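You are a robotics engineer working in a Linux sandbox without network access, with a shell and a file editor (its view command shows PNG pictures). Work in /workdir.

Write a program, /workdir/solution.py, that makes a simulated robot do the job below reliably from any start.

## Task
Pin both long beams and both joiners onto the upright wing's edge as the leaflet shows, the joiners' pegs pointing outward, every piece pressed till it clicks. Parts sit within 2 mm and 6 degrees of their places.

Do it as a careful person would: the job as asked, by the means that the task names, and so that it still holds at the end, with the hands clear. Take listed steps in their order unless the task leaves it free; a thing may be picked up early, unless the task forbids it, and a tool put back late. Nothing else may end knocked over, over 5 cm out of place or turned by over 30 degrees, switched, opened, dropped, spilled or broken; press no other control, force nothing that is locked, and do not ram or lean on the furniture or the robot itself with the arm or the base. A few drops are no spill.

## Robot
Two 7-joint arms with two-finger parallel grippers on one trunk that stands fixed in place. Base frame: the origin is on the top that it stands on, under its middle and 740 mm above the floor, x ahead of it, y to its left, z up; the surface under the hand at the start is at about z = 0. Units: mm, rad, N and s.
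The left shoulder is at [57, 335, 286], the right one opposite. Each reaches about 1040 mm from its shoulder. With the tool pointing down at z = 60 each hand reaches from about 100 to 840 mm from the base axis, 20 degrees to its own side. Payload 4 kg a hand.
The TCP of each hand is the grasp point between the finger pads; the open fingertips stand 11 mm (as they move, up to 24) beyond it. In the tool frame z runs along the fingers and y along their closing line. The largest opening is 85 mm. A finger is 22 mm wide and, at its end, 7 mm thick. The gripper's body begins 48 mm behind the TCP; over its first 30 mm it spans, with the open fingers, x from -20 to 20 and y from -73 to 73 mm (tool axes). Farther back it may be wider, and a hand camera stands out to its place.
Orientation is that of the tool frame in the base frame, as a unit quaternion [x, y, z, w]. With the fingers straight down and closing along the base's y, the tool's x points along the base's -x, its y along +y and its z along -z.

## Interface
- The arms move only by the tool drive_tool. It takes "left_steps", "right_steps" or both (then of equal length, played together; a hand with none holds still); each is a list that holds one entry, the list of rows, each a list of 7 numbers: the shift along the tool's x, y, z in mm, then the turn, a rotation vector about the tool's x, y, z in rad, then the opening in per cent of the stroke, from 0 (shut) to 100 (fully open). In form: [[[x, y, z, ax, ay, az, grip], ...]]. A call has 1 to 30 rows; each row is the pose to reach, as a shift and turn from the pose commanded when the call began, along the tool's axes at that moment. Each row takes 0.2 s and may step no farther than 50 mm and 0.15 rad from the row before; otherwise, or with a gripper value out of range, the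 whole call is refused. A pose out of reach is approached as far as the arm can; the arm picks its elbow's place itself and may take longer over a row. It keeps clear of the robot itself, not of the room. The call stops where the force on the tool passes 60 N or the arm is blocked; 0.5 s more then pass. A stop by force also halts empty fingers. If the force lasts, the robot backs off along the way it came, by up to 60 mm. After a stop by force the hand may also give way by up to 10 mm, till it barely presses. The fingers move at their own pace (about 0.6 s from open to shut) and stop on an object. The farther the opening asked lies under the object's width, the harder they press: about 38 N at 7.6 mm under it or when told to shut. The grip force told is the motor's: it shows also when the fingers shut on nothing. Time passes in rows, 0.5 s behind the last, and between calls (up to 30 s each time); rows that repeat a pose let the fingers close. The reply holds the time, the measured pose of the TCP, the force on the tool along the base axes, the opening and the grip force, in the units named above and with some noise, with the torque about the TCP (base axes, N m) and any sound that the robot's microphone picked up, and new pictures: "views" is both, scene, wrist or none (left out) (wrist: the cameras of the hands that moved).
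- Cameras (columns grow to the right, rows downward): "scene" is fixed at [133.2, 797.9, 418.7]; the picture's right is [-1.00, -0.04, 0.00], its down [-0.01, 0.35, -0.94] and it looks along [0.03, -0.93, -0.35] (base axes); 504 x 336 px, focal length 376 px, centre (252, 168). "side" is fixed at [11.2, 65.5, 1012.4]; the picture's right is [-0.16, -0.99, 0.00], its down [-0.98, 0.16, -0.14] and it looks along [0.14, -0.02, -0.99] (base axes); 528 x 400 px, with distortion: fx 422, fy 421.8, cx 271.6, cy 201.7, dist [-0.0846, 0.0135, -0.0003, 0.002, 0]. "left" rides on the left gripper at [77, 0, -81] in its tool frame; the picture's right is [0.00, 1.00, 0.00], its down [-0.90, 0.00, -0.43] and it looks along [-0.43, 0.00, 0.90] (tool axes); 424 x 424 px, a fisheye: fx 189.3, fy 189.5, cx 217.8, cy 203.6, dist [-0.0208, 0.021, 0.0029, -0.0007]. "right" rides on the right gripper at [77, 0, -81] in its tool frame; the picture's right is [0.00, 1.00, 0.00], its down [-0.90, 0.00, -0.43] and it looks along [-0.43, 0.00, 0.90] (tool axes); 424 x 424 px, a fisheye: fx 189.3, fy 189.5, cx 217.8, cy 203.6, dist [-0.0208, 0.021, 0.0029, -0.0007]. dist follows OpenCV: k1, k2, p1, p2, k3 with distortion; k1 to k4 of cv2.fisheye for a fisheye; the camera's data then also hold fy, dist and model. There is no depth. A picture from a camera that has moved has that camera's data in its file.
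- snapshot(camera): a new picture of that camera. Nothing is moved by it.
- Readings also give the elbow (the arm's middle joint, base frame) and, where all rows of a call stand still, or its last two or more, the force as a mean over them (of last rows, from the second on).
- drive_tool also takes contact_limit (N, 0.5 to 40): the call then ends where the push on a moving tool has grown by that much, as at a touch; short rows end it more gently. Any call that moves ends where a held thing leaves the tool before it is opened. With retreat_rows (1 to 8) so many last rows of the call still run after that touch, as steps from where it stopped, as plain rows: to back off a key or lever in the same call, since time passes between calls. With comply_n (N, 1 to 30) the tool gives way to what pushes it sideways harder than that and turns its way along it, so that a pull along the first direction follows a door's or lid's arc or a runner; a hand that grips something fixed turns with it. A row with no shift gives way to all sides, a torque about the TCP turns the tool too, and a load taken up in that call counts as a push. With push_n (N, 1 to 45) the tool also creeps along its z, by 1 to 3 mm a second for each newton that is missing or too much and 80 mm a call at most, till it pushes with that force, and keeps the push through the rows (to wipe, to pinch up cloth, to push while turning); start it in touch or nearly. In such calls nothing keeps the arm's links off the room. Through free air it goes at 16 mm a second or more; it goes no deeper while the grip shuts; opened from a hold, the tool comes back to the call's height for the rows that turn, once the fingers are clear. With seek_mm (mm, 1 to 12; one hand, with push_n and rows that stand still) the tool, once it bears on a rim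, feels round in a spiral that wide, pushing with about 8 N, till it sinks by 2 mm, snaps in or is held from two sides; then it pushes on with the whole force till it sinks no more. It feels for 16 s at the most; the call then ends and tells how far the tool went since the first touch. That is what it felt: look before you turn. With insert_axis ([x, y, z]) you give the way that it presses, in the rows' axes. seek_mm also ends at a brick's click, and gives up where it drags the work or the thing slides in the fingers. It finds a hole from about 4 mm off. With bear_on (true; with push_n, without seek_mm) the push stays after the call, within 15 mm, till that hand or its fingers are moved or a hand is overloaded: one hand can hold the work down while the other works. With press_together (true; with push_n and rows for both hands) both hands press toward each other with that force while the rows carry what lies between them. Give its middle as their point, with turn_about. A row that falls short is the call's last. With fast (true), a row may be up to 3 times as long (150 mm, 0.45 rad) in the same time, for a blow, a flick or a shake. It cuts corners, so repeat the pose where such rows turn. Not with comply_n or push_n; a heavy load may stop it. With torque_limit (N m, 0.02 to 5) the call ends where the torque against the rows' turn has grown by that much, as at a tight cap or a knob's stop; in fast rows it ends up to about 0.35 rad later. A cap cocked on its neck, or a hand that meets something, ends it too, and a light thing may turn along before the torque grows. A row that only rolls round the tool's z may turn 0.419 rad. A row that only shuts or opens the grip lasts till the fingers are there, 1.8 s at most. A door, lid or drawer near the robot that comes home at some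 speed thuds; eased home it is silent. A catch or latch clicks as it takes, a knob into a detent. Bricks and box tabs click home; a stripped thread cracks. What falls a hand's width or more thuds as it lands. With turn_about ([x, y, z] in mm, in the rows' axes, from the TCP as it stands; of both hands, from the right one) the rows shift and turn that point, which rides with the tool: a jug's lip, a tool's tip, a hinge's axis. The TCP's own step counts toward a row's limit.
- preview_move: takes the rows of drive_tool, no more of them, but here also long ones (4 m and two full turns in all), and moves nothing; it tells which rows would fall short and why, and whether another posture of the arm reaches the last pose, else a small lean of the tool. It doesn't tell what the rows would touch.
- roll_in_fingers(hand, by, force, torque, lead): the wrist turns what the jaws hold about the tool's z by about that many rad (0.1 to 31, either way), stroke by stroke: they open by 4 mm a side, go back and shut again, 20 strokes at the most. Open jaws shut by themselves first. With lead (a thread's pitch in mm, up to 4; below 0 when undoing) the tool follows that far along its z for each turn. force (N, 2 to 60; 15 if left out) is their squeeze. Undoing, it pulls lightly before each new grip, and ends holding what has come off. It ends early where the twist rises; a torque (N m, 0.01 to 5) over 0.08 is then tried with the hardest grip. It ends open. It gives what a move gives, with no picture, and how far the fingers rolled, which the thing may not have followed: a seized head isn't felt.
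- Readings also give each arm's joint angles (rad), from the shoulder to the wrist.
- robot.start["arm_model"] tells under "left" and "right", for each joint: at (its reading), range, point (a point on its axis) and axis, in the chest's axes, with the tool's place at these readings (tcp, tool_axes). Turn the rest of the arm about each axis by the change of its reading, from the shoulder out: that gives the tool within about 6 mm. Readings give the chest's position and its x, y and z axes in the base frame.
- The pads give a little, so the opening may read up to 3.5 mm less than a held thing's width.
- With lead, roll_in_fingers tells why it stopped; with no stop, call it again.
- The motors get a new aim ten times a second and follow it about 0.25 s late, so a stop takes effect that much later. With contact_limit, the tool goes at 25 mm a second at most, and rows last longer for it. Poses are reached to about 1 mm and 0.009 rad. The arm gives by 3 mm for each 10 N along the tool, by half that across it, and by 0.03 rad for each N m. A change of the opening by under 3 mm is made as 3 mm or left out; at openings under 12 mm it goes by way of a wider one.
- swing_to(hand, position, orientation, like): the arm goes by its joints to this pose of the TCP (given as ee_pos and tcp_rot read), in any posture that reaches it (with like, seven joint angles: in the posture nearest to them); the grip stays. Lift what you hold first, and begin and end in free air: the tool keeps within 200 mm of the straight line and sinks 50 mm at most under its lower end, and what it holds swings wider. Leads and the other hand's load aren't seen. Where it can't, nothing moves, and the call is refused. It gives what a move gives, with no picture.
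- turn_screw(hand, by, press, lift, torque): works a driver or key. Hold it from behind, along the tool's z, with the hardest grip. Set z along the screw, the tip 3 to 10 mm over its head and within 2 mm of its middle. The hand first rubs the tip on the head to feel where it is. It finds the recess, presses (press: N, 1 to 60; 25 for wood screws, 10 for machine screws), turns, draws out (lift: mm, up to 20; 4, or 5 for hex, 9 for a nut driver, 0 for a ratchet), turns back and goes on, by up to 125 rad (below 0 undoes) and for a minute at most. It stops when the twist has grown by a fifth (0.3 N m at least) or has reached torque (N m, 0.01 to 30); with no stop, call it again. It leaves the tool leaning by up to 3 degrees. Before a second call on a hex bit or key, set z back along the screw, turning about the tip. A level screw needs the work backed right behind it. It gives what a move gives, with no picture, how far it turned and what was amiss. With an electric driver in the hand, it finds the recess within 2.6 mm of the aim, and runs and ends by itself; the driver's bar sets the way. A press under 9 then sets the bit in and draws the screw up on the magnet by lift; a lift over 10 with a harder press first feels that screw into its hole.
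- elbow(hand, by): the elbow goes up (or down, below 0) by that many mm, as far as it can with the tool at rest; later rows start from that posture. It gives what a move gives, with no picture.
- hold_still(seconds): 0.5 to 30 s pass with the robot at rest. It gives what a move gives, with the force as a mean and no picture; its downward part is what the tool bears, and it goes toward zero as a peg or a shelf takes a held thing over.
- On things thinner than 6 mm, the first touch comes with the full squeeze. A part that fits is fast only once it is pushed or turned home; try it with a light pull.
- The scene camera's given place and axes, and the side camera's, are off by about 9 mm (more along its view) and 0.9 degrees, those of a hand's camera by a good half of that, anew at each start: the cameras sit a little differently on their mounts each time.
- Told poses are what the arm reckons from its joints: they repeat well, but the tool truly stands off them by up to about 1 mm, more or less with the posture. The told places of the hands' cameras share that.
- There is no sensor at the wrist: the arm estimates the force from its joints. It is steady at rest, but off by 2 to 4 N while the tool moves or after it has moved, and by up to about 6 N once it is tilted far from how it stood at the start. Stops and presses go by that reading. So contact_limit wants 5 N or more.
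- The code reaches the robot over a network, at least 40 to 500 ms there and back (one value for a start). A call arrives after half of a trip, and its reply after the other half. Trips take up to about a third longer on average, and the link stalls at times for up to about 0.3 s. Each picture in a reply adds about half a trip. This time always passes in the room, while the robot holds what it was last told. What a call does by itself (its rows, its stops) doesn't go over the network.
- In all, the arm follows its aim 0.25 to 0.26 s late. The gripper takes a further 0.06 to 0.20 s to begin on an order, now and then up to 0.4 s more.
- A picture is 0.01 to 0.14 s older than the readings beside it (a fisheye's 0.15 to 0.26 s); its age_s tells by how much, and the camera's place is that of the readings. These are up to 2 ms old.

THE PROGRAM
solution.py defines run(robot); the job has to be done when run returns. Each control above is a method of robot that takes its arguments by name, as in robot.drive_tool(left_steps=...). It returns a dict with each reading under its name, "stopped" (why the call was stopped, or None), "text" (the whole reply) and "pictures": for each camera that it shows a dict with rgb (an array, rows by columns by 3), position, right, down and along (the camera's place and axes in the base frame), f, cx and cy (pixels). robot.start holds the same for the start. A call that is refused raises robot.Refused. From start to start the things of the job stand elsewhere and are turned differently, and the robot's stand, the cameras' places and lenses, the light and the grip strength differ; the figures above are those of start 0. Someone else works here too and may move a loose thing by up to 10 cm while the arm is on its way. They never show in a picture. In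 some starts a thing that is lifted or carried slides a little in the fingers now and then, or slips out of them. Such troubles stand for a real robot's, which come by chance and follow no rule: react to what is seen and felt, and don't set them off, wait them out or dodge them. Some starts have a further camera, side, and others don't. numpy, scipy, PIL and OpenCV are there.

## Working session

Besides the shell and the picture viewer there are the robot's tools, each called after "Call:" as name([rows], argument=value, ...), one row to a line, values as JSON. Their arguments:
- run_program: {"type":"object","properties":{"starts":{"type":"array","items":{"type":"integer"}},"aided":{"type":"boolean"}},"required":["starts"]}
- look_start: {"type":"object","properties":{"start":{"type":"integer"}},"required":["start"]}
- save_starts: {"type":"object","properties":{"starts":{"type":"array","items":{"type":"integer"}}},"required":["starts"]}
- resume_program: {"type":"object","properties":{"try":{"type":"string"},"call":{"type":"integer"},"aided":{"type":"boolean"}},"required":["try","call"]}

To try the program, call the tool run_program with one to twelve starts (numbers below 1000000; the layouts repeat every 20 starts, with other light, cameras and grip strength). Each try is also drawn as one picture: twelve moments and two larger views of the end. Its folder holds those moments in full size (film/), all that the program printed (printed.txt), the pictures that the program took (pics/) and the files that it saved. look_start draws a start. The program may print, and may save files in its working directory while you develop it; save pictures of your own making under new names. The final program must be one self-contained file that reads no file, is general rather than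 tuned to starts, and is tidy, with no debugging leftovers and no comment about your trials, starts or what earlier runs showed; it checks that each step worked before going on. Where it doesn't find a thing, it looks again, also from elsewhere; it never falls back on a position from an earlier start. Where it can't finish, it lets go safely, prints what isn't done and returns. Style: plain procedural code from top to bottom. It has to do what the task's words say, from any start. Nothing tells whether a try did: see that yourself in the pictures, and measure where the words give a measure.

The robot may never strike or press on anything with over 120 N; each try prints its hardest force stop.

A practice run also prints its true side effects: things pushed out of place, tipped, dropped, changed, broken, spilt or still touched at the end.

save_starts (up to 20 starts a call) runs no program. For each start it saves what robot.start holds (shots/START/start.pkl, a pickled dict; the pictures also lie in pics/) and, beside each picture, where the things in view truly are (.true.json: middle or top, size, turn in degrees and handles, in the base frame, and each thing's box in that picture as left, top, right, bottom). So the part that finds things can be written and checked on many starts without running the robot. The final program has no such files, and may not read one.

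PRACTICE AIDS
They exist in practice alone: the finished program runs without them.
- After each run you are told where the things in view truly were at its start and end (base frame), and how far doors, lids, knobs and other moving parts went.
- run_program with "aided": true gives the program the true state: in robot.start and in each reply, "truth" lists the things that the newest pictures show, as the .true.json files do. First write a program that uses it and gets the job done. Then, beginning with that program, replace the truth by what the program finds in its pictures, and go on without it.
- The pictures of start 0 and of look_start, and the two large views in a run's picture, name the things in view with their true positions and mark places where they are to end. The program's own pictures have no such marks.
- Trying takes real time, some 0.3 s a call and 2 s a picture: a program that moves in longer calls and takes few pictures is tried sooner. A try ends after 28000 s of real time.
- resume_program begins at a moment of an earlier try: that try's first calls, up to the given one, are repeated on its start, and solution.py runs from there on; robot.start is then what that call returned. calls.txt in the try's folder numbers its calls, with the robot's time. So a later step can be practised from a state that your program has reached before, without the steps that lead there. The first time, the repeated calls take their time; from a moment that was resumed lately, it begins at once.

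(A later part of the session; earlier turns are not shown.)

View /workdir/tmp/a.png

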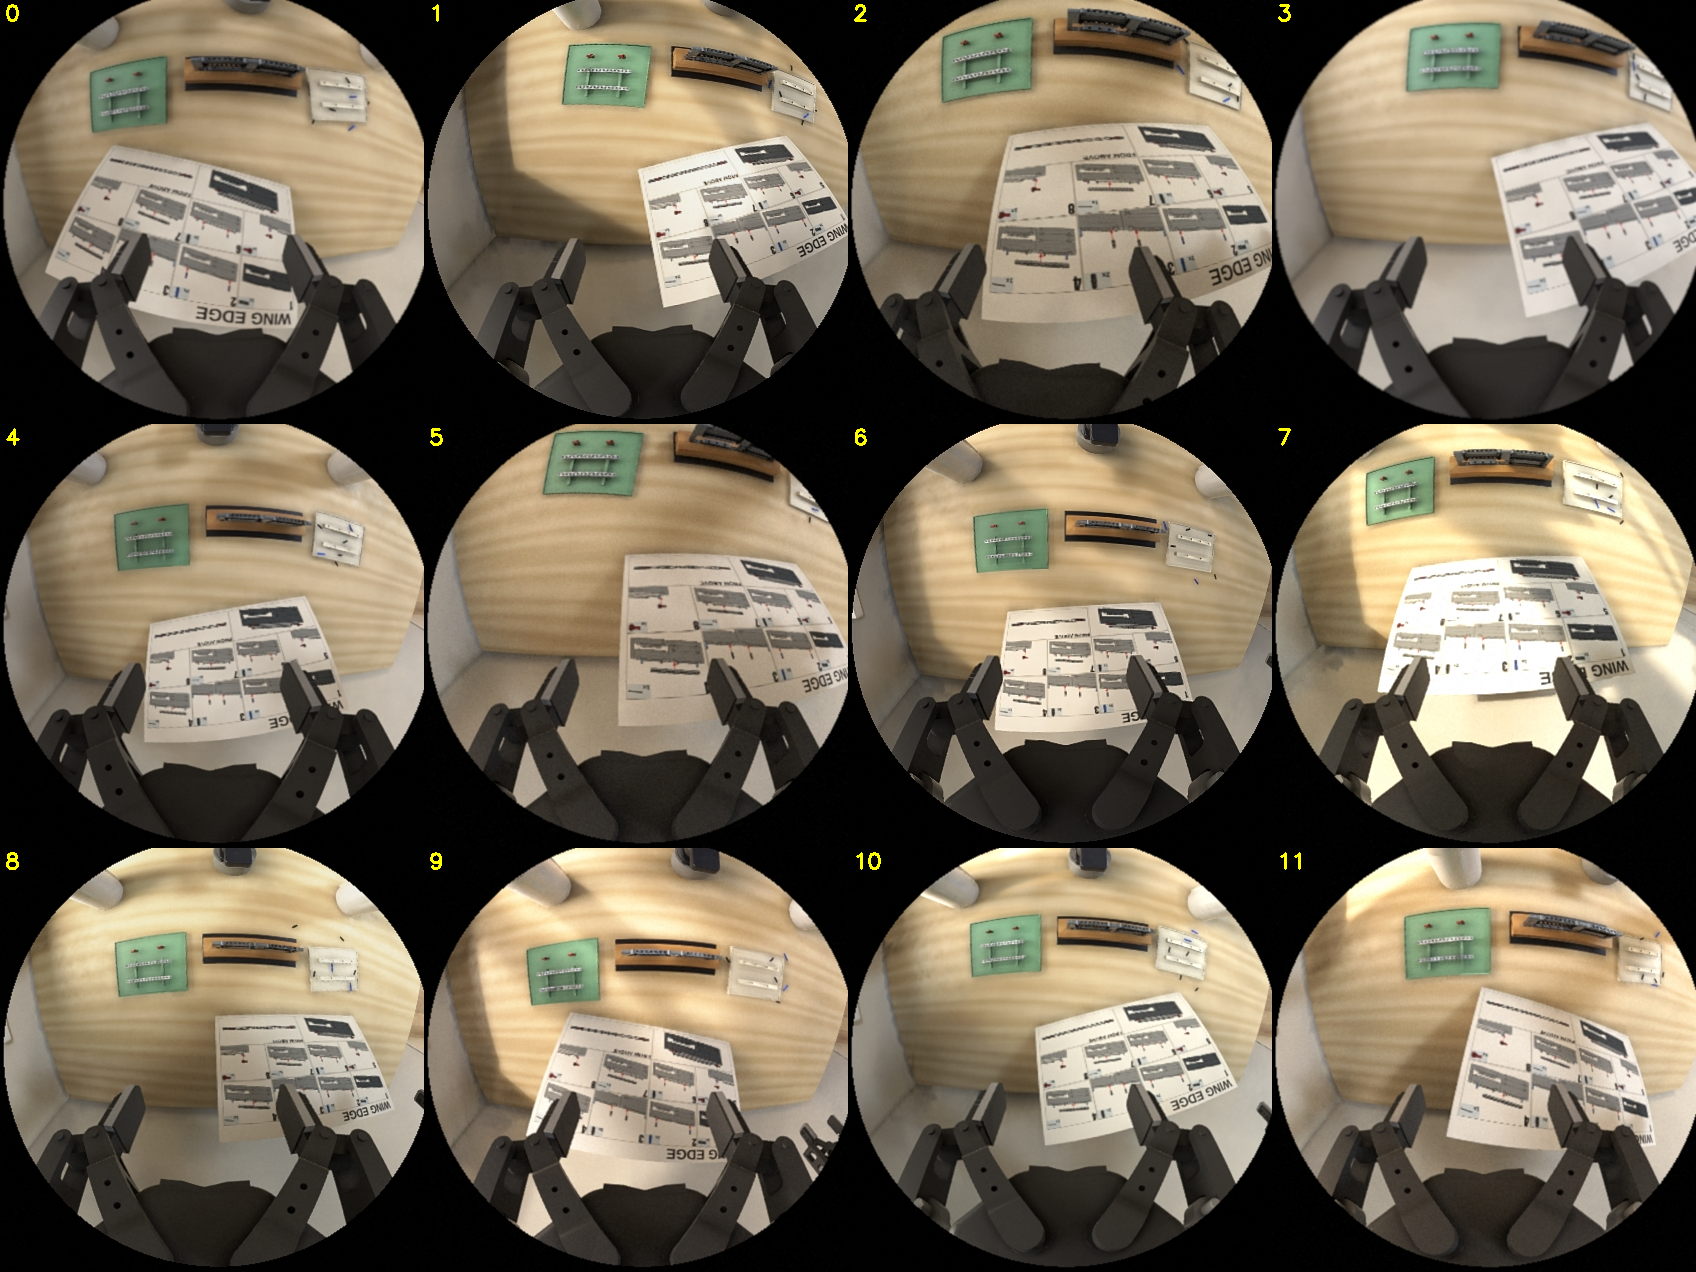

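View /workdir/tmp/b.png

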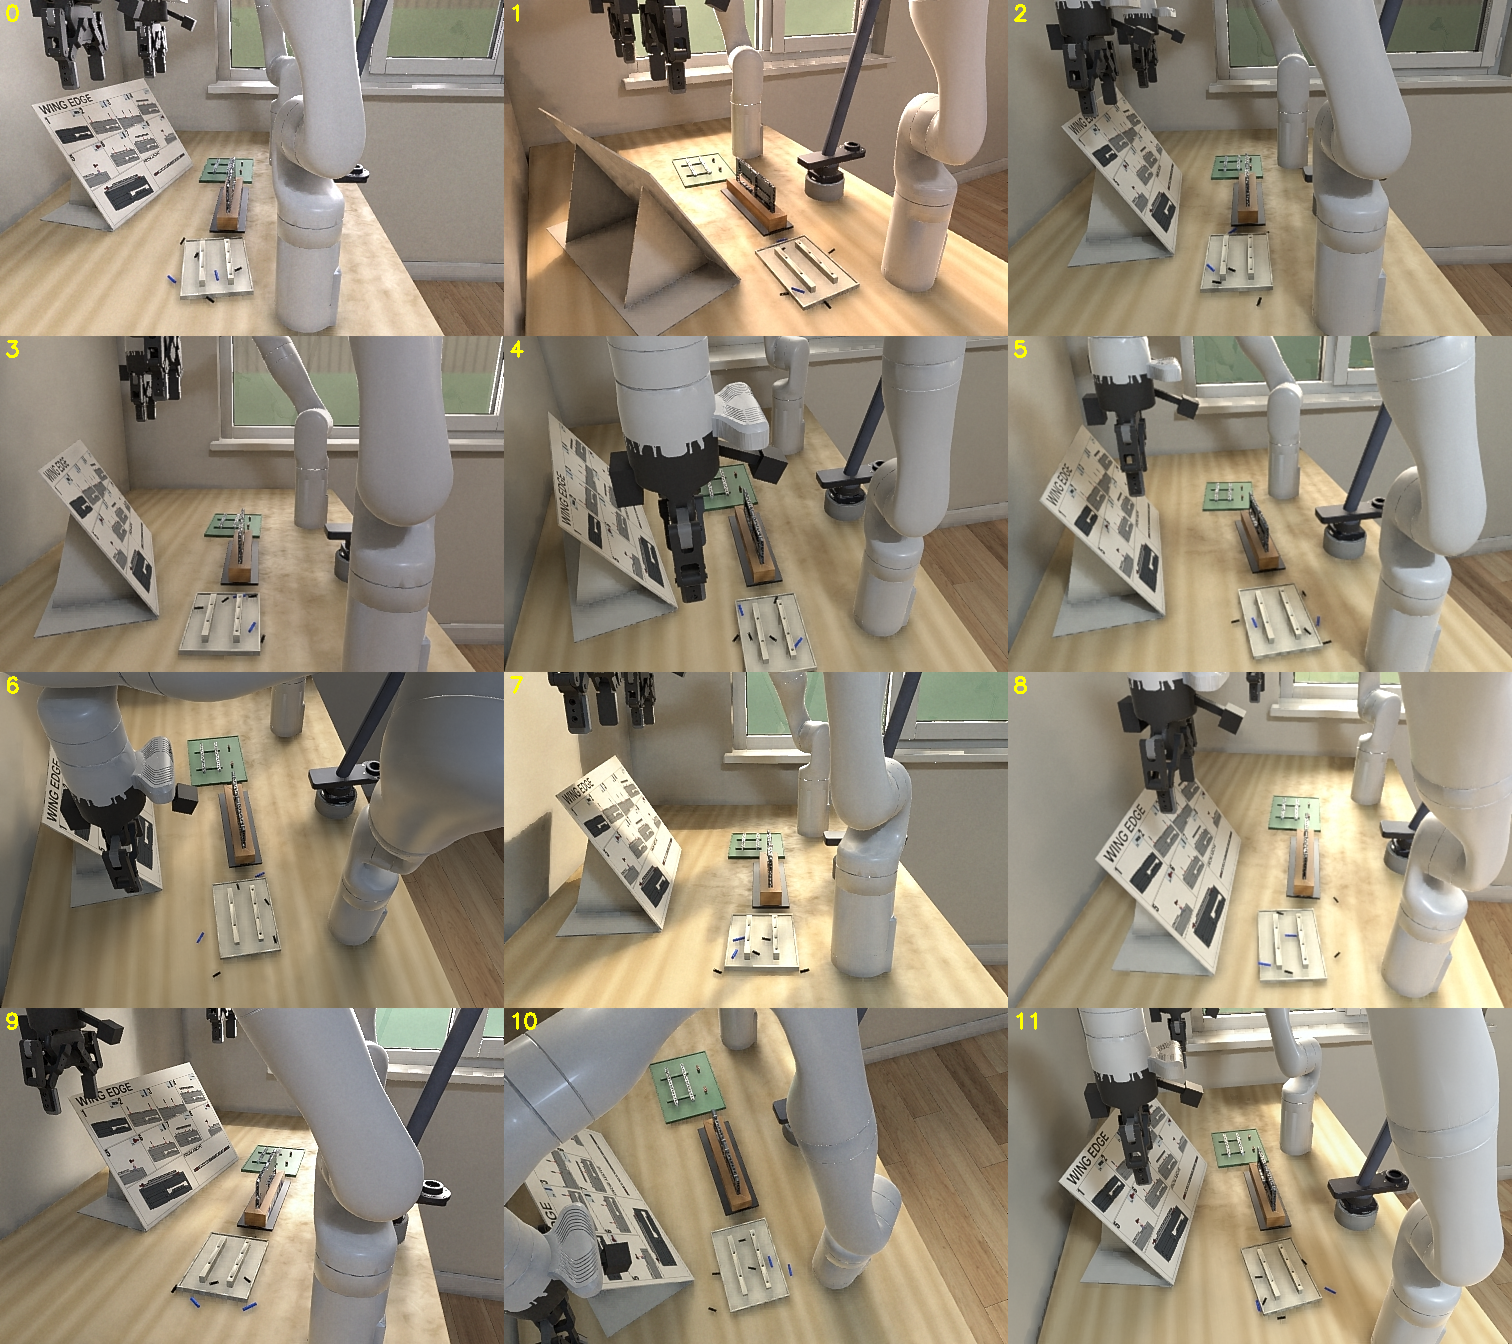

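```bash
cd /workdir; cat > lib0.py <<'EOF'
import numpy as np, cv2, pickle
from scipy.spatial.transform import Rotation as Rot

S = {}
def unit(v):
    v = np.asarray(v, float); return v / np.linalg.norm(v)
def begin(robot):
    S['robot'] = robot; S['r'] = robot.start; S['n'] = 0
    S['cmd'] = {h: pose(h) for h in ('left', 'right')}
    S['grip'] = {h: min(100, robot.start[h + '_gripper_width'] / 0.85) for h in ('left', 'right')}
def pose(h):
    r = S['r']
    return np.array(r[h + '_ee_pos'], float), Rot.from_quat(r[h + '_tcp_rot']).as_matrix()
def frame(z, x):
    z = unit(z); x = np.asarray(x, float); x = unit(x - z * (x @ z))
    return np.column_stack([x, np.cross(z, x), z])
def down(yaw=0, pitch=0, roll=0):
    R = np.diag([-1., 1, -1])
    return Rot.from_euler('z', yaw, degrees=True).as_matrix() @ Rot.from_euler('y', -pitch, degrees=True).as_matrix() @ Rot.from_euler('x', roll, degrees=True).as_matrix() @ R
def log(tag, h):
    r = S['r']
    p, R = pose(h); pc, Rc = S['cmd'][h]
    print(tag, h, 't=%.1f' % r['time'], 'pos', r[h + '_ee_pos'], 'err', np.round(p - pc, 1), np.round(Rot.from_matrix(R @ Rc.T).as_rotvec(), 3), 'F', r[h + '_wrist_force'], 'T', r[h + '_wrist_torque'], 'w', r[h + '_gripper_width'], r[h + '_gripper_force'], 'stop', r['stopped'], r.get('sound'))
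def move(h, p=None, R=None, grip=None, step=45, turn=0.14, hold=0, **kw):
    p0, R0 = S['cmd'][h]
    p = p0 if p is None else np.asarray(p, float); R = R0 if R is None else R
    if grip is not None: S['grip'][h] = grip
    d = R0.T @ (p - p0); w = Rot.from_matrix(R0.T @ R).as_rotvec()
    n = int(max(1, np.ceil(np.linalg.norm(d) / step), np.ceil(np.linalg.norm(w) / turn)))
    if n + hold > 30:
        f = (30 - hold) / n * 0.99
        move(h, p0 + f * (p - p0), R0 @ Rot.from_rotvec(w * f).as_matrix(), None, step, turn, 0, **kw)
        if S['r']['stopped']: return S['r']
        return move(h, p, R, None, step, turn, hold, **kw)
    rows = [[*map(float, d * min(k, n) / n), *map(float, w * min(k, n) / n), float(S['grip'][h])] for k in range(1, n + hold + 1)]
    S['r'] = S['robot'].drive_tool(**{h + '_steps': [rows]}, **kw)
    S['cmd'][h] = (p, R)
    log('move', h)
    if S['r']['stopped'] or 'push_n' in kw: S['cmd'][h] = pose(h)
    return S['r']
def snap(cam, tag=''):
    r = S['robot'].snapshot(camera=cam)
    pic = r['pictures'][cam]
    d = dict(pic); d['state'] = {k: v for k, v in r.items() if k != 'pictures'}; d['last'] = {k: v for k, v in S['r'].items() if k != 'pictures'}
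    pickle.dump(d, open('p%03d_%s_%s.pkl' % (S['n'], cam, tag), 'wb')); S['n'] += 1
    return pic
def truth(name):
    return [t for t in S['robot'].start['truth'] if t['name'] == name]
EOF
cat > ex1.py <<'EOF'
def run(robot):
    begin(robot)
    print(robot.start['truth'])
    L = truth('wing leaflet')[0]
    c = np.array(L['centre']); a = np.radians(L['yaw'])
    u = np.array([np.cos(a), np.sin(a), 0]); b = np.array([-np.sin(a), np.cos(a), 0])
    up = unit(b * 0.55 + [0, 0, 0.835]); nrm = np.cross(u, up)
    print(u, up, nrm)
    move('left', [300, 400, 350])
    move('right', [250, -100, 330])
    r = snap('right', 'far')
    R = down(L['yaw'] + 90, 15)
    for s in (-140, -45, 45, 140):
        for t in ((90, 10, -60) if s in (-140, 45) else (-60, 10, 90)):
            tip = c + u * s + up * (t + 25) + nrm * 65
            move('right', tip, R, hold=1)
            snap('right', 'leaf')
    print(S['r']['text'])
    p = S['cmd']['right'][0]
    move('right', [300, p[1], 300], down())
    B = truth('beam tray')[0]['centre']
    move('right', [B[0] + 30, B[1], 150], down(), hold=1); snap('right', 'tray')
    move('right', [B[0] + 30, B[1], 50], down(), hold=1); snap('right', 'tray')
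    move('right', [B[0] - 20, B[1], 50], down(), hold=1); snap('right', 'tray')
    move('right', [B[0] - 20, B[1], 150], down(), hold=1)
    W = truth('upright wing')[0]['centre']
    for y in (-60, 0, 60):
        move('right', [W[0] + 50, W[1] + y, 130], down(), hold=1); snap('right', 'wing')
    for y in (60, 0, -60):
        move('right', [W[0], W[1] + y, 130], down(), hold=1); snap('right', 'wing')
    move('right', [300, -300, 300])
    P = truth('pin tray')[0]['centre']
    move('left', [P[0] + 40, P[1], 150], down(), hold=1); snap('left', 'pins')
    move('left', [P[0] + 40, P[1], 50], down(), hold=1); snap('left', 'pins')
    move('left', [P[0] - 10, P[1] + 20, 45], down(), hold=1); snap('left', 'pins')
EOF
cat lib0.py ex1.py > solution.py
```

```text
(no output)
```

Call:
run_program(starts=[0], aided=true)

```text
start 0: the program ran to its end; ended at 51 s after 54 calls; force stops 0; side effects: none; picture: runs/002_start0/film.png
truly, at the start (base frame, mm): long pin middle [204.0, 258.0, 8.0], turned -167.0 degrees; long pin middle [282.0, 265.0, 3.0], turned 53.0 degrees; short pin middle [167.0, 239.0, 8.0], turned 142.0 degrees; short pin middle [208.0, 314.0, 3.0], turned -134.0 degrees; long beam middle [227.0, -260.0, 16.0], turned -90.0 degrees; long beam middle [267.0, -260.0, 16.0], turned -90.0 degrees; joiner middle [190.0, -226.0, 16.0], turned -90.0 degrees; joiner middle [190.0, -296.0, 16.0], turned -90.0 degrees; wing leaflet middle [485.0, -117.0, 133.0], turned -104.0 degrees; upright wing middle [200.0, -10.0, 58.0], turned -90.0 degrees; slotted holder middle [200.0, -10.0, 19.0], turned -90.0 degrees; pin tray middle [210.0, 221.0, 10.0], turned -81.0 degrees; beam tray middle [230.0, -260.0, 7.0], turned -90.0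 degrees
truly, at the end (base frame, mm): long pin middle [204.0, 258.0, 8.0], turned -167.0 degrees; long pin middle [282.0, 265.0, 3.0], turned 53.0 degrees; short pin middle [250.0, 198.0, 8.0], turned -28.0 degrees; short pin middle [167.0, 239.0, 8.0], turned 142.0 degrees; short pin middle [208.0, 314.0, 3.0], turned -134.0 degrees; long beam middle [227.0, -260.0, 16.0], turned -90.0 degrees; long beam middle [267.0, -260.0, 16.0], turned -90.0 degrees; pin tray middle [210.0, 221.0, 10.0], turned -81.0 degrees; upright wing middle [200.0, -10.0, 58.0], turned -90.0 degrees; slotted holder middle [200.0, -10.0, 19.0], turned -90.0 degrees; wing leaflet middle [485.0, -117.0, 133.0], turned -104.0 degrees; beam tray middle [230.0, -260.0, 7.0], turned -90.0 degrees

right joints allow a turn about the tool's z of: [5.76, -0.524]
chest position: [-0.0, -0.0, 285.7]
chest axes: [[1.0, 0.0, 0.0], [0.0, 1.0, 0.0], [0.0, 0.0, 1.0]]
move right t=24.1 pos [299.7, -254.8, 299.6] err [-0.3  0.2 -0.4] [-0.002 -0.006 -0.002] F [-1.7, -0.2, -0.3] T [-0.03, -0.15, -0.02] w 85.1 0.1 stop None None
move right t=25.7 pos [259.2, -260.1, 149.6] err [-0.8 -0.1 -0.4] [-0.002 -0.002 -0.004] F [-1.5, -1.8, -0.6] T [0.17, -0.25, 0.03] w 85.1 0.0 stop None None
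move right t=31.4 pos [261.2, -259.3, 72.7] err [ 1.2  0.7 22.7] [-0.002  0.004 -0.004] F [-1.4, 1.4, 0.0] T [-0.29, -0.23, 0.13] w 85.1 0.0 stop None None
move right t=32.4 pos [259.3, -259.8, 73.3] err [49.3  0.2 23.3] [-0.002  0.004 -0.004] F [-0.4, 0.9, -0.4] T [-0.1, -0.09, 0.15] w 85.1 0.0 stop None None
move right t=34.0 pos [259.9, -258.8, 173.0] err [49.9  1.2 23. ] [-0.002  0.004 -0.006] F [-1.6, 0.3, -0.8] T [0.02, -0.19, 0.01] w 85.1 0.1 stop None None
move right t=35.8 pos [299.8, -68.6, 152.4] err [49.8  1.4 22.4] [-0.004  0.004 -0.006] F [-2.0, -0.9, -0.6] T [-0.04, -0.4, 0.07] w 85.1 0.0 stop None None
move right t=37.2 pos [300.1, -8.5, 152.0] err [50.1  1.5 22. ] [-0.002  0.004 -0.006] F [-1.9, 0.8, -0.9] T [-0.23, -0.36, 0.15] w 85.1 0.1 stop None None
move right t=38.6 pos [300.2, 51.4, 152.1] err [50.2  1.4 22.1] [-0.004  0.004 -0.004] F [-2.4, -0.9, 0.0] T [0.18, -0.43, 0.13] w 85.1 0.0 stop None None
move right t=39.9 pos [249.8, 50.8, 152.5] err [49.8  0.8 22.5] [-0.002  0.002 -0.006] F [-0.9, -0.9, -0.1] T [0.23, -0.01, 0.1] w 85.1 0.0 stop None None
move right t=41.3 pos [250.2, -9.2, 152.8] err [50.2  0.8 22.8] [ 0.     0.004 -0.006] F [-2.5, 0.9, 0.1] T [-0.07, -0.36, -0.08] w 85.1 0.1 stop None None
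move right t=42.6 pos [250.4, -68.7, 153.0] err [50.4  1.3 23. ] [ 0.     0.004 -0.006] F [-1.4, 1.1, -0.4] T [-0.22, -0.15, 0.17] w 85.1 0.0 stop None None
move right t=44.8 pos [350.4, -299.2, 322.4] err [50.4  0.8 22.4] [ 0.002  0.008 -0.002] F [-1.0, 0.6, -0.5] T [-0.11, -0.07, 0.01] w 85.1 0.1 stop None None
move left t=47.2 pos [249.4, 221.2, 150.0] err [-0.6  0.2  0. ] [0.002 0.    0.002] F [1.0, 2.0, 0.1] T [-0.17, 0.25, -0.03] w 85.1 0.0 stop None None
move left t=50.1 pos [251.8, 220.5, 50.5] err [ 1.8 -0.5  0.5] [0.002 0.004 0.   ] F [1.8, 2.0, 0.7] T [-0.17, 0.22, -0.01] w 85.1 0.0 stop None None
move left t=51.1 pos [251.8, 220.5, 50.6] err [ 51.8 -20.5   5.6] [0.002 0.004 0.   ] F [1.7, 2.0, 0.7] T [-0.17, 0.21, -0.01] w 85.1 0.1 stop None None
```

```bash
cd /workdir; ls runs/ runs/002_start0 runs/002_start0/pics; cat runs/002_start0/printed.txt | cut -c1-300; cat runs/002_start0/calls.txt | cut -c1-250 | tail -32
```

```text
runs/:
002_start0

runs/002_start0:
calls.txt
film
film.png
p000_right_far.pkl
p001_right_leaf.pkl
p002_right_leaf.pkl
p003_right_leaf.pkl
p004_right_leaf.pkl
p005_right_leaf.pkl
p006_right_leaf.pkl
p007_right_leaf.pkl
p008_right_leaf.pkl
p009_right_leaf.pkl
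p010_right_leaf.pkl
p011_right_leaf.pkl
p012_right_leaf.pkl
p013_right_tray.pkl
p014_right_tray.pkl
p015_right_tray.pkl
p016_right_wing.pkl
p017_right_wing.pkl
p018_right_wing.pkl
p019_right_wing.pkl
p020_right_wing.pkl
p021_right_wing.pkl
p022_left_pins.pkl
p023_left_pins.pkl
p024_left_pins.pkl
pics
printed.txt
solution.py

runs/002_start0/pics:
000_left.json
000_left.png
000_right.json
000_right.png
000_scene.json
000_scene.png
000_side.json
000_side.png
003_right.json
003_right.png
006_right.json
006_right.png
008_right.json
008_right.png
010_right.json
010_right.png
012_right.json
012_right.png
015_right.json
015_right.png
017_right.json
017_right.png
019_right.json
019_right.png
021_right.json
021_right.png
024_right.json
024_right.png
026_right.json
026_right.png
028_right.json
028_right.png
030_right.json
030_right.png
034_right.json
034_right.png
037_right.json
037_right.png
039_right.json
039_right.png
042_right.json
042_right.png
045_right.json
045_right.png
047_right.json
047_right.png
049_right.json
049_right.png
051_right.json
051_right.png
054_right.json
054_right.png
057_left.json
057_left.png
060_left.json
060_left.png
062_left.json
062_left.png
[{'name': 'long pin', 'centre': [204.0, 258.0, 8.0], 'size': [6.0, 6.0, 24.0], 'yaw': -167.0, 'tilt': 93, 'foot_top_z': [3.0, 13.0]}, {'name': 'long pin', 'centre': [282.0, 265.0, 3.0], 'size': [6.0, 6.0, 24.0], 'yaw': 53.0, 'tilt': 93, 'foot_top_z': [-2.0, 7.0]}, {'name': 'short pin', 'centre': [16
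[-0.2419219  -0.97029573  0.        ] [ 0.53373604 -0.13307534  0.83511484] [-0.81030836  0.20203256  0.55007564]
move left t=3.2 pos [300.1, 400.1, 349.6] err [ 0.1  0.1 -0.4] [-0.002 -0.002 -0.   ] F [0.7, 0.5, 0.3] T [0.0, 0.05, 0.02] w 85.1 0.0 stop None None
move right t=4.4 pos [249.3, -100.5, 329.8] err [-0.7 -0.5 -0.2] [ 0.002 -0.006 -0.   ] F [-0.9, -0.2, 0.3] T [0.04, -0.07, 0.0] w 85.1 0.0 stop None None
move right t=6.8 pos [527.9, 16.7, 265.3] err [0.3 0.  0.5] [-0.    -0.003 -0.002] F [-1.2, -1.0, -1.9] T [0.05, -0.27, 0.07] w 85.1 0.2 stop None None
move right t=8.1 pos [484.7, 26.6, 198.7] err [-0.2 -0.7  0.7] [-0.    -0.003 -0.002] F [-1.0, -0.5, -0.8] T [-0.05, -0.17, 0.17] w 85.1 0.0 stop None None
move right t=9.5 pos [447.6, 36.4, 140.1] err [ 0.1 -0.2  0.6] [-0.    -0.003 -0.002] F [-1.7, 0.3, -1.3] T [-0.12, -0.34, -0.03] w 85.1 0.1 stop None None
move right t=11.1 pos [424.4, -56.2, 139.7] err [-0.1 -0.7  0.2] [ 0.002 -0.003 -0.002] F [-2.1, 1.2, -1.0] T [-0.25, -0.27, -0.05] w 85.1 0.2 stop None None
move right t=12.5 pos [462.1, -65.3, 199.1] err [ 0.2 -0.4  1.1] [-0.    -0.003 -0.002] F [-1.9, 0.2, -1.1] T [-0.16, -0.29, 0.02] w 85.1 0.1 stop None None
move right t=14.0 pos [504.5, -76.3, 264.8] err [-0.1 -0.8  0. ] [ 0.    -0.001 -0.002] F [-2.4, 0.5, -1.0] T [-0.21, -0.33, 0.07] w 85.1 0.0 stop None None
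move right t=15.4 pos [482.6, -163.5, 265.5] err [-0.2 -0.7  0.7] [ 0.002 -0.003 -0.002] F [-1.8, 0.1, -0.8] T [-0.12, -0.26, -0.03] w 85.1 0.1 stop None None
move right t=16.8 pos [439.8, -152.6, 198.3] err [-0.3 -0.4  0.3] [-0.    -0.003 -0.002] F [-1.7, 0.7, -1.1] T [-0.05, -0.28, -0.01] w 85.1 0.1 stop None None
move right t=18.2 pos [402.5, -142.8, 139.8] err [-0.3  0.1  0.3] [-0.    -0.003 -0.002] F [-1.8, -1.2, -0.7] T [0.07, -0.29, 0.18] w 85.1 0.0 stop None None
move right t=19.7 pos [379.5, -235.4, 139.3] err [-0.3 -0.3 -0.2] [ 0.002 -0.003 -0.002] F [-0.9, -0.1, 0.1] T [-0.07, -0.18, 0.15] w 85.1 0.0 stop None None
move right t=21.1 pos [416.9, -244.9, 198.1] err [-0.2 -0.5  0.1] [-0.    -0.003 -0.002] F [-1.9, -0.3, 0.7] T [-0.04, -0.17, 0.04] w 85.1 0.0 stop None None
move right t=22.5 pos [459.4, -254.9, 265.1] err [-0.4  0.1  0.3] [-0.    -0.003 -0.002] F [-2.6, 0.8, -1.7] T [-0.38, -0.35, -0.05] w 85.1 0.0 stop None None
time: 22.5
left_ee_pos: [300.2, 399.8, 349.9]
left_tcp_rot: [-0.001, 1.0, 0.0, 0.0]
left_wrist_force: [1.3, -0.4, -0.3]
left_wrist_torque: [0.13, 0.16, 0.03]
left_gripper_width: 85.1
left_gripper_force: 0.1
left_joint angles: [-1.559, 0.66, -2.128, 1.831, 0.552, 1.681, 2.527]
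left_elbow: [48.0, 584.0, 621.2]
right_ee_pos: [459.4, -254.9, 265.1]
right_tcp_rot: [0.122, 0.984, -0.016, 0.131]
right_wrist_force: [-2.6, 0.8, -1.7]
right_wrist_torque: [-0.38, -0.35, -0.05]
right_gripper_width: 85.1
right_gripper_force: 0.0
right_joint angles: [0.164, 0.133, -0.134, 1.899, 0.195, 0.894, 2.494]
right_elbow: [115.0, -326.0, 703.2]
right joints allow a turn about the tool's z of: [5.76, -0.524]
chest position: [-0.0, -0.0, 285.7]
chest axes: [[1.0, 0.0, 0.0], [0.0, 1.0, 0.0], [0.0, 0.0, 1.0]]
move right t=24.1 pos [299.7, -254.8, 299.6] err [-0.3  0.2 -0.4] [-0.002 -0.006 -0.002] F [-1.7, -0.2, -0.3] T [-0.03, -0.15, -0.02] w 85.1 0.1 stop None None
move right t=25.7 pos [259.2, -260.1, 149.6] err [-0.8 -0.1 -0.4] [-0.002 -0.002 -0.004] F [-1.5, -1.8, -0.6] T [0.17, -0.25, 0.03] w 85.1 0.0 stop None None
move right t=31.4 pos [261.2, -259.3, 72.7] err [ 1.2  0.7 22.7] [-0.002  0.004 -0.004] F [-1.4, 1.4, 0.0] T [-0.29, -0.23, 0.13] w 85.1 0.0 stop None None
move right t=32.4 pos [259.3, -259.8, 73.3] err [49.3  0.2 23.3] [-0.002  0.004 -0.004] F [-0.4, 0.9, -0.4] T [-0.1, -0.09, 0.15] w 85.1 0.0 stop None None
move right t=34.0 pos [259.9, -258.8, 173.0] err [49.9  1.2 23. ] [-0.002  0.004 -0.006] F [-1.6, 0.3, -0.8] T [0.02, -0.19, 0.01] w 85.1 0.1 stop None None
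move right t=35.8 pos [299.8, -68.6, 152.4] err [49.8  1.4 22.4] [-0.004  0.004 -0.006] F [-2.0, -0.9, -0.6] T [-0.04, -0.4, 0.07] w 85.1 0.0 stop None None
move right t=37.2 pos [300.1, -8.5, 152.0] err [50.1  1.5 22. ] [-0.002  0.004 -0.006] F [-1.9, 0.8, -0.9] T [-0.23, -0.36, 0.15] w 85.1 0.1 stop None None
move right t=38.6 pos [300.2, 51.4, 152.1] err [50.2  1.4 22.1] [-0.004  0.004 -0.004] F [-2.4, -0.9, 0.0] T [0.18, -0.43, 0.13] w 85.1 0.0 stop None None
move right t=39.9 pos [249.8, 50.8, 152.5] err [49.8  0.8 22.5] [-0.002  0.002 -0.006] F [-0.9, -0.9, -0.1] T [0.23, -0.01, 0.1] w 85.1 0.0 stop None None
move right t=41.3 pos [250.2, -9.2, 152.8] err [50.2  0.8 22.8] [ 0.     0.004 -0.006] F [-2.5, 0.9, 0.1] T [-0.07, -0.36, -0.08] w 85.1 0.1 stop None None
move right t=42.6 pos [250.4, -68.7, 153.0] err [50.4  1.3 23. ] [ 0.     0.004 -0.006] F [-1.4, 1.1, -0.4] T [-0.22, -0.15, 0.17] w 85.1 0.0 stop None None
move right t=44.8 pos [350.4, -299.2, 322.4] err [50.4  0.8 22.4] [ 0.002  0.008 -0.002] F [-1.0, 0.6, -0.5] T [-0.11, -0.07, 0.01] w 85.1 0.1 stop None None
move left t=47.2 pos [249.4, 221.2, 150.0] err [-0.6  0.2  0. ] [0.002 0.    0.002] F [1.0, 2.0, 0.1] T [-0.17, 0.25, -0.03] w 85.1 0.0 stop None None
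move left t=50.1 pos [251.8, 220.5, 50.5] err [ 1.8 -0.5  0.5] [0.002 0.004 0.   ] F [1.8, 2.0, 0.7] T [-0.17, 0.22, -0.01] w 85.1 0.0 stop None None
move left t=51.1 pos [251.8, 220.5, 50.6] err [ 51.8 -20.5   5.6] [0.002 0.004 0.   ] F [1.7, 2.0, 0.7] T [-0.17, 0.21, -0.01] w 85.1 0.1 stop None None
23 19.9 s snapshot
24 21.1 s drive_tool
25 21.2 s snapshot
26 22.5 s drive_tool
27 22.6 s snapshot
28 24.1 s drive_tool
29 25.7 s drive_tool
30 25.8 s snapshot
31 31.4 s drive_tool
32 31.6 s snapshot
33 32.4 s drive_tool
34 32.5 s snapshot
35 34.0 s drive_tool
36 35.8 s drive_tool
37 35.9 s snapshot
38 37.2 s drive_tool
39 37.3 s snapshot
40 38.6 s drive_tool
41 38.7 s snapshot
42 39.9 s drive_tool
43 40.0 s snapshot
44 41.3 s drive_tool
45 41.4 s snapshot
46 42.6 s drive_tool
47 42.8 s snapshot
48 44.8 s drive_tool
49 47.2 s drive_tool
50 47.3 s snapshot
51 50.1 s drive_tool
52 50.2 s snapshot
53 51.1 s drive_tool
54 51.2 s snapshot
```

View /workdir/runs/002_start0/film.png

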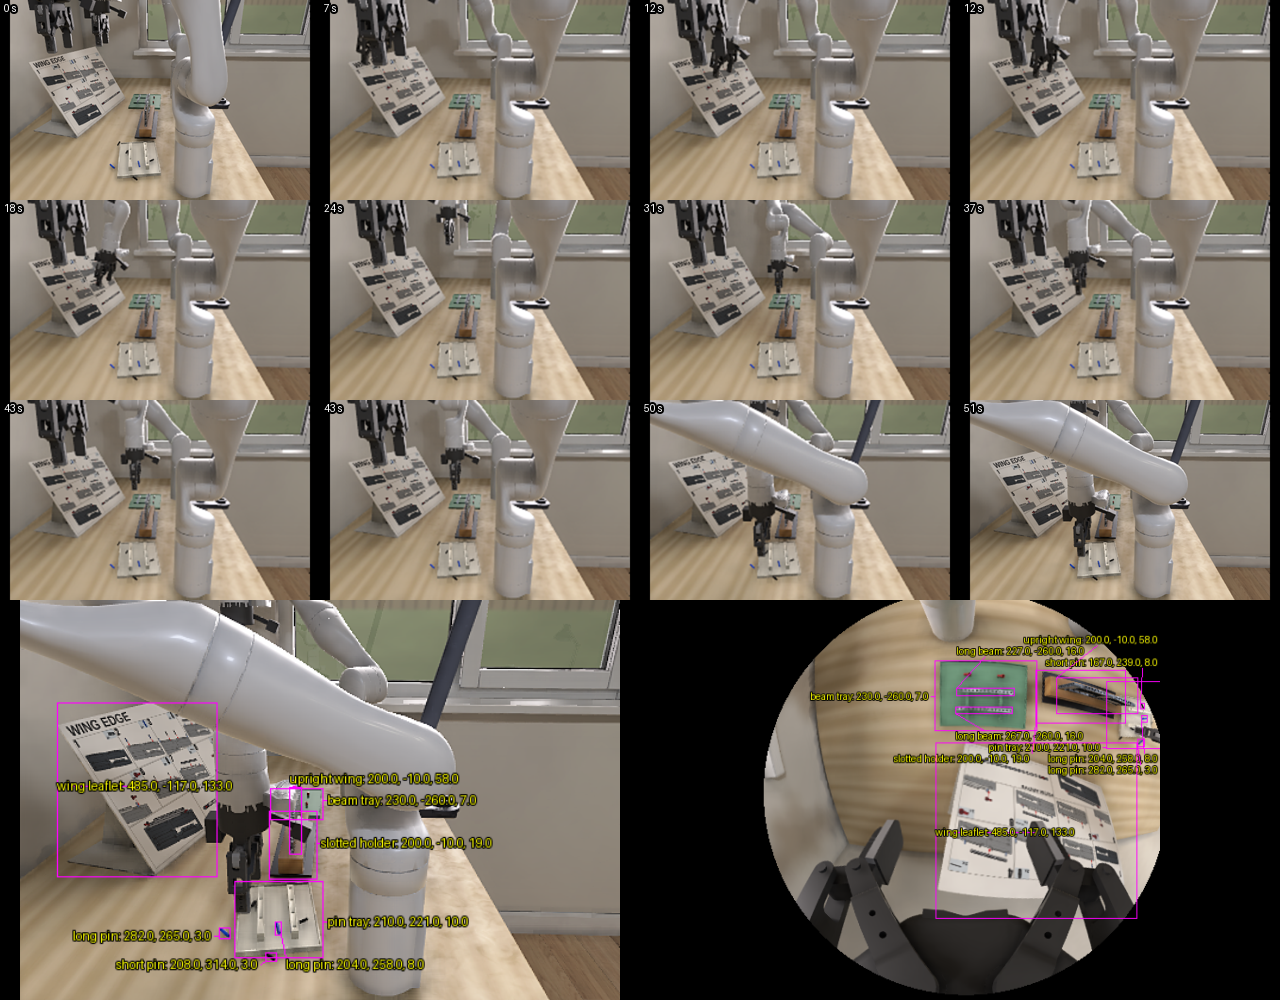

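```bash
cd /workdir; cat > vis.py <<'EOF'
import numpy as np, cv2, pickle, glob
def project(pic, P):
    P = np.asarray(P, float)
    d = P - pic['position']
    x, y, z = d @ pic['right'], d @ pic['down'], d @ pic['along']
    fy = pic.get('fy', pic['f'])
    if pic.get('model') == 'fisheye':
        r = np.hypot(x, y) + 1e-9; t = np.arctan2(r, z); k = pic['dist']; t2 = t * t
        s = t * (1 + t2 * (k[0] + t2 * (k[1] + t2 * (k[2] + t2 * k[3])))) / r
        return np.stack([pic['cx'] + pic['f'] * x * s, pic['cy'] + fy * y * s], -1)
    x, y = x / z, y / z
    if 'dist' in pic:
        k1, k2, p1, p2, k3 = pic['dist']; r2 = x * x + y * y; s = 1 + r2 * (k1 + r2 * (k2 + r2 * k3))
        x, y = x * s + 2 * p1 * x * y + p2 * (r2 + 2 * x * x), y * s + p1 * (r2 + 2 * y * y) + 2 * p2 * x * y
    return np.stack([pic['cx'] + pic['f'] * x, pic['cy'] + fy * y], -1)
def rect(pic, o, u, v, ur, vr, res):
    a = np.arange(ur[0], ur[1], res); b = np.arange(vr[0], vr[1], res)
    P = np.asarray(o, float) + a[None, :, None] * np.asarray(u, float) + b[:, None, None] * np.asarray(v, float)
    q = project(pic, P).astype(np.float32)
    return cv2.remap(pic['rgb'], q[..., 0], q[..., 1], cv2.INTER_CUBIC)
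def load(run, pat='*'):
    return [pickle.load(open(f, 'rb')) for f in sorted(glob.glob(f'runs/{run}*/p{pat}.pkl'))]
def save(name, ims, cols=3, sc=1):
    if isinstance(ims, np.ndarray): ims = [ims]; cols = 1
    ims = [i if i.ndim == 3 else np.dstack([i] * 3) for i in ims]
    ims = [cv2.resize(np.clip(i, 0, 255).astype(np.uint8), None, fx=sc, fy=sc, interpolation=cv2.INTER_CUBIC) for i in ims]
    h = max(i.shape[0] for i in ims); w = max(i.shape[1] for i in ims)
    cols = min(cols, len(ims))
    while len(ims) % cols: ims.append(np.zeros((h, w, 3), np.uint8))
    ims = [cv2.copyMakeBorder(i, 0, h - i.shape[0], 0, w - i.shape[1], 0) for i in ims]
    cv2.imwrite(name, np.vstack([np.hstack(ims[k:k + cols]) for k in range(0, len(ims), cols)])[:, :, ::-1])
EOF
python3 -c "
from vis import *
P=load('002','*leaf')
save('tmp/a.png',[p['rgb'][::-1,::-1] for p in P],4)
"
```

```text
(no output)
```

View /workdir/tmp/a.png

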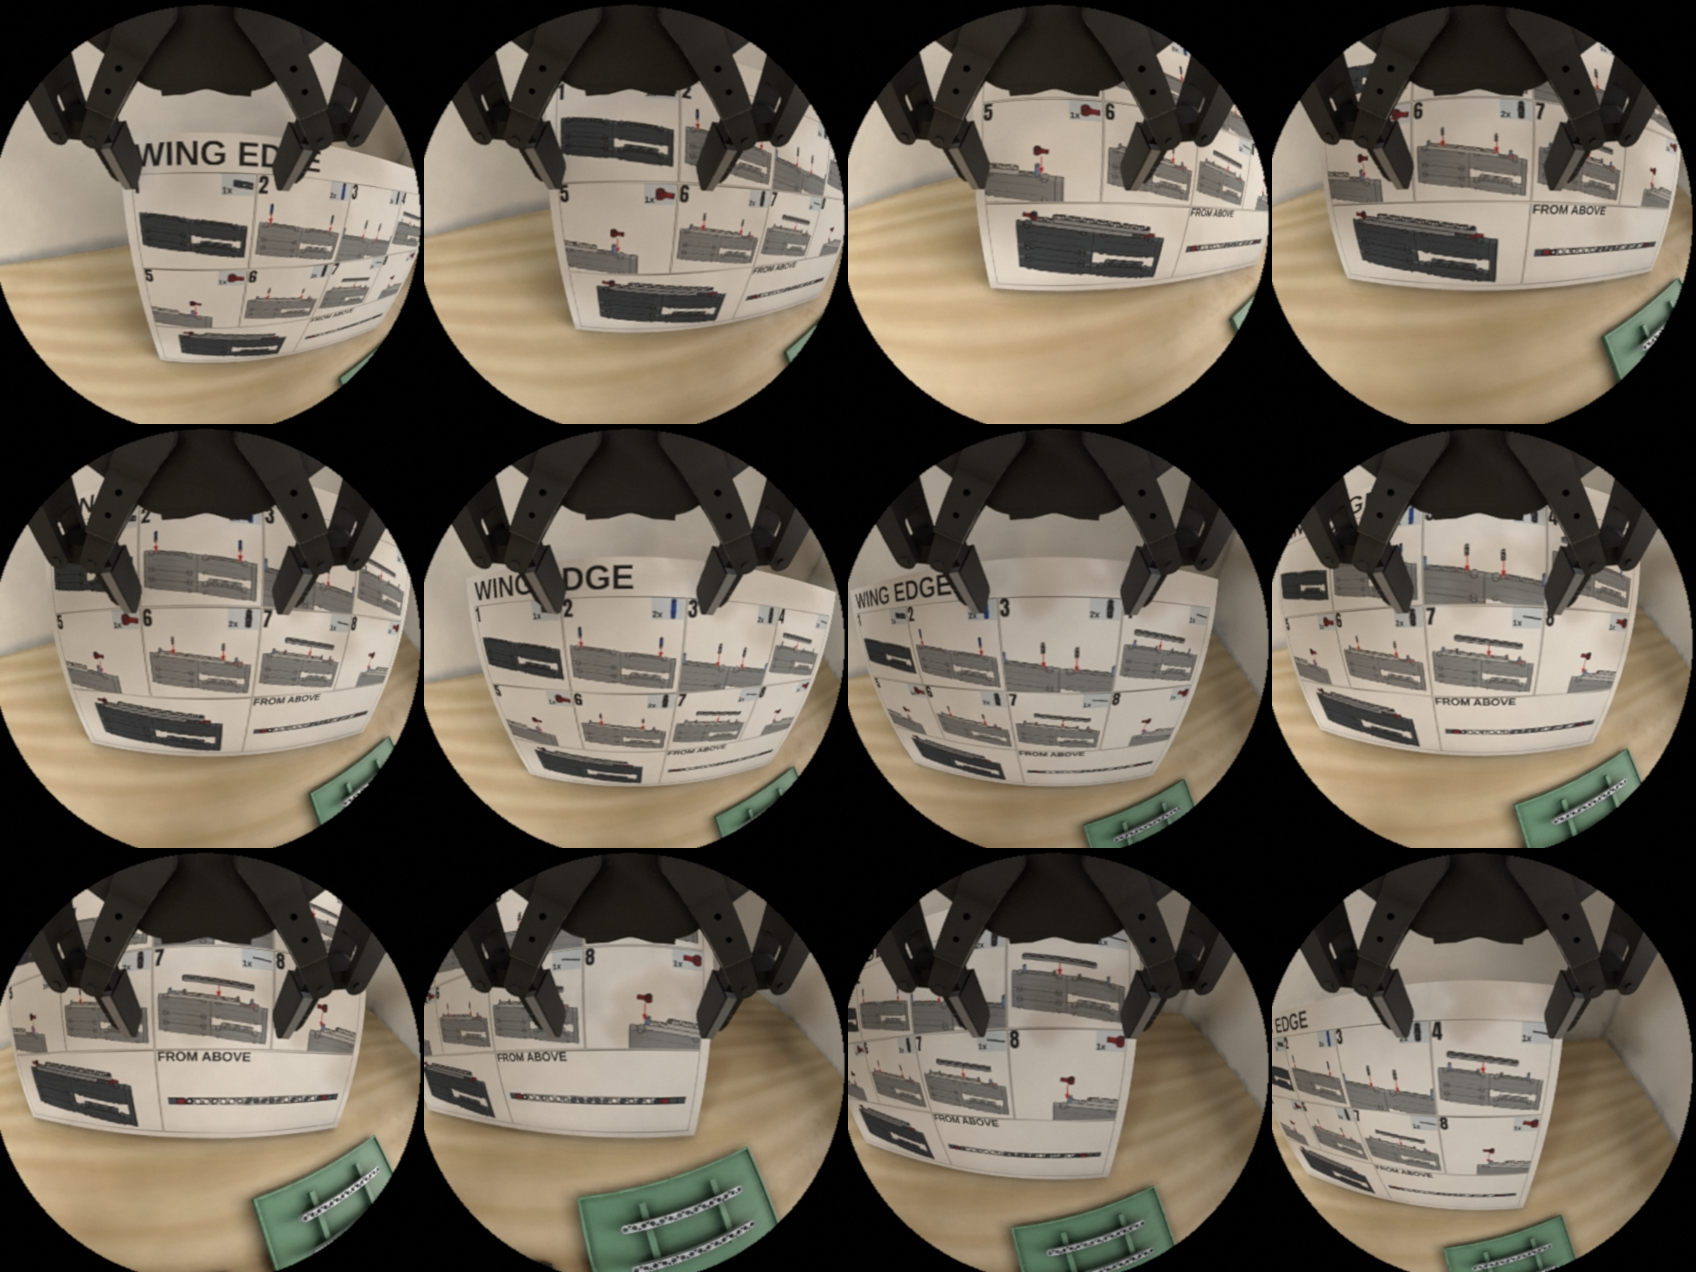

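```bash
cd /workdir; cat > t1.py <<'EOF'
from vis import *
from scipy.optimize import minimize
P=load('002','*leaf')
c=np.array([485,-117,133.]); a=np.radians(-104)
u=np.array([np.cos(a),np.sin(a),0]); b=np.array([-np.sin(a),np.cos(a),0])
def fr(x):
    up=b*np.cos(x[0])+np.array([0,0,np.sin(x[0])]); n=np.cross(u,up)
    return c+n*x[1],up,n
def cost(x):
    o,up,n=fr(x); s=0
    for i,j,ur,vr in [(2,3,(-150,-60),(-140,-70)),(1,2,(-180,-100),(-140,-70)),(5,6,(-60,60),(-60,60)),(8,9,(20,150),(-140,-70)),(10,11,(90,180),(-60,10))]:
        A=rect(P[i],o,u,up,ur,vr,1).mean(2);B=rect(P[j],o,u,up,ur,vr,1).mean(2)
        A=cv2.GaussianBlur(A,(0,0),1.5);B=cv2.GaussianBlur(B,(0,0),1.5)
        s-=np.corrcoef(A.ravel(),B.ravel())[0,1]
    return s
best=min((cost([t,d]),t,d) for t in np.radians(np.arange(45,70,2)) for d in range(-30,30,3))
r=minimize(cost,best[1:],method='Nelder-Mead');print(r.x,np.degrees(r.x[0]),r.fun)
o,up,n=fr(r.x);print(o,up,n)
save('tmp/a.png',[rect(P[i],o,u,-up,(-220,220),(-170,170),0.5) for i in (0,3,6,9)],2)
EOF
python3 t1.py; python3 -c "
from vis import *
P=load('002','*tray')[:2]+load('002','*wing')+load('002','*pins')[:2]
save('tmp/b.png',[p['rgb'][0:300,60:380][::-1,::-1] for p in P[:2]+P[2:3]+P[5:7]+P[9:10]],3,1.9)
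"
```

```text
[ 1.05754001 23.84735871] 60.59257930386369 -4.84883854964633
[ 464.84246347 -111.97416167  144.70944864] [ 0.47643129 -0.11878766  0.87115022] [-0.84527334  0.21075031  0.49101659]
```

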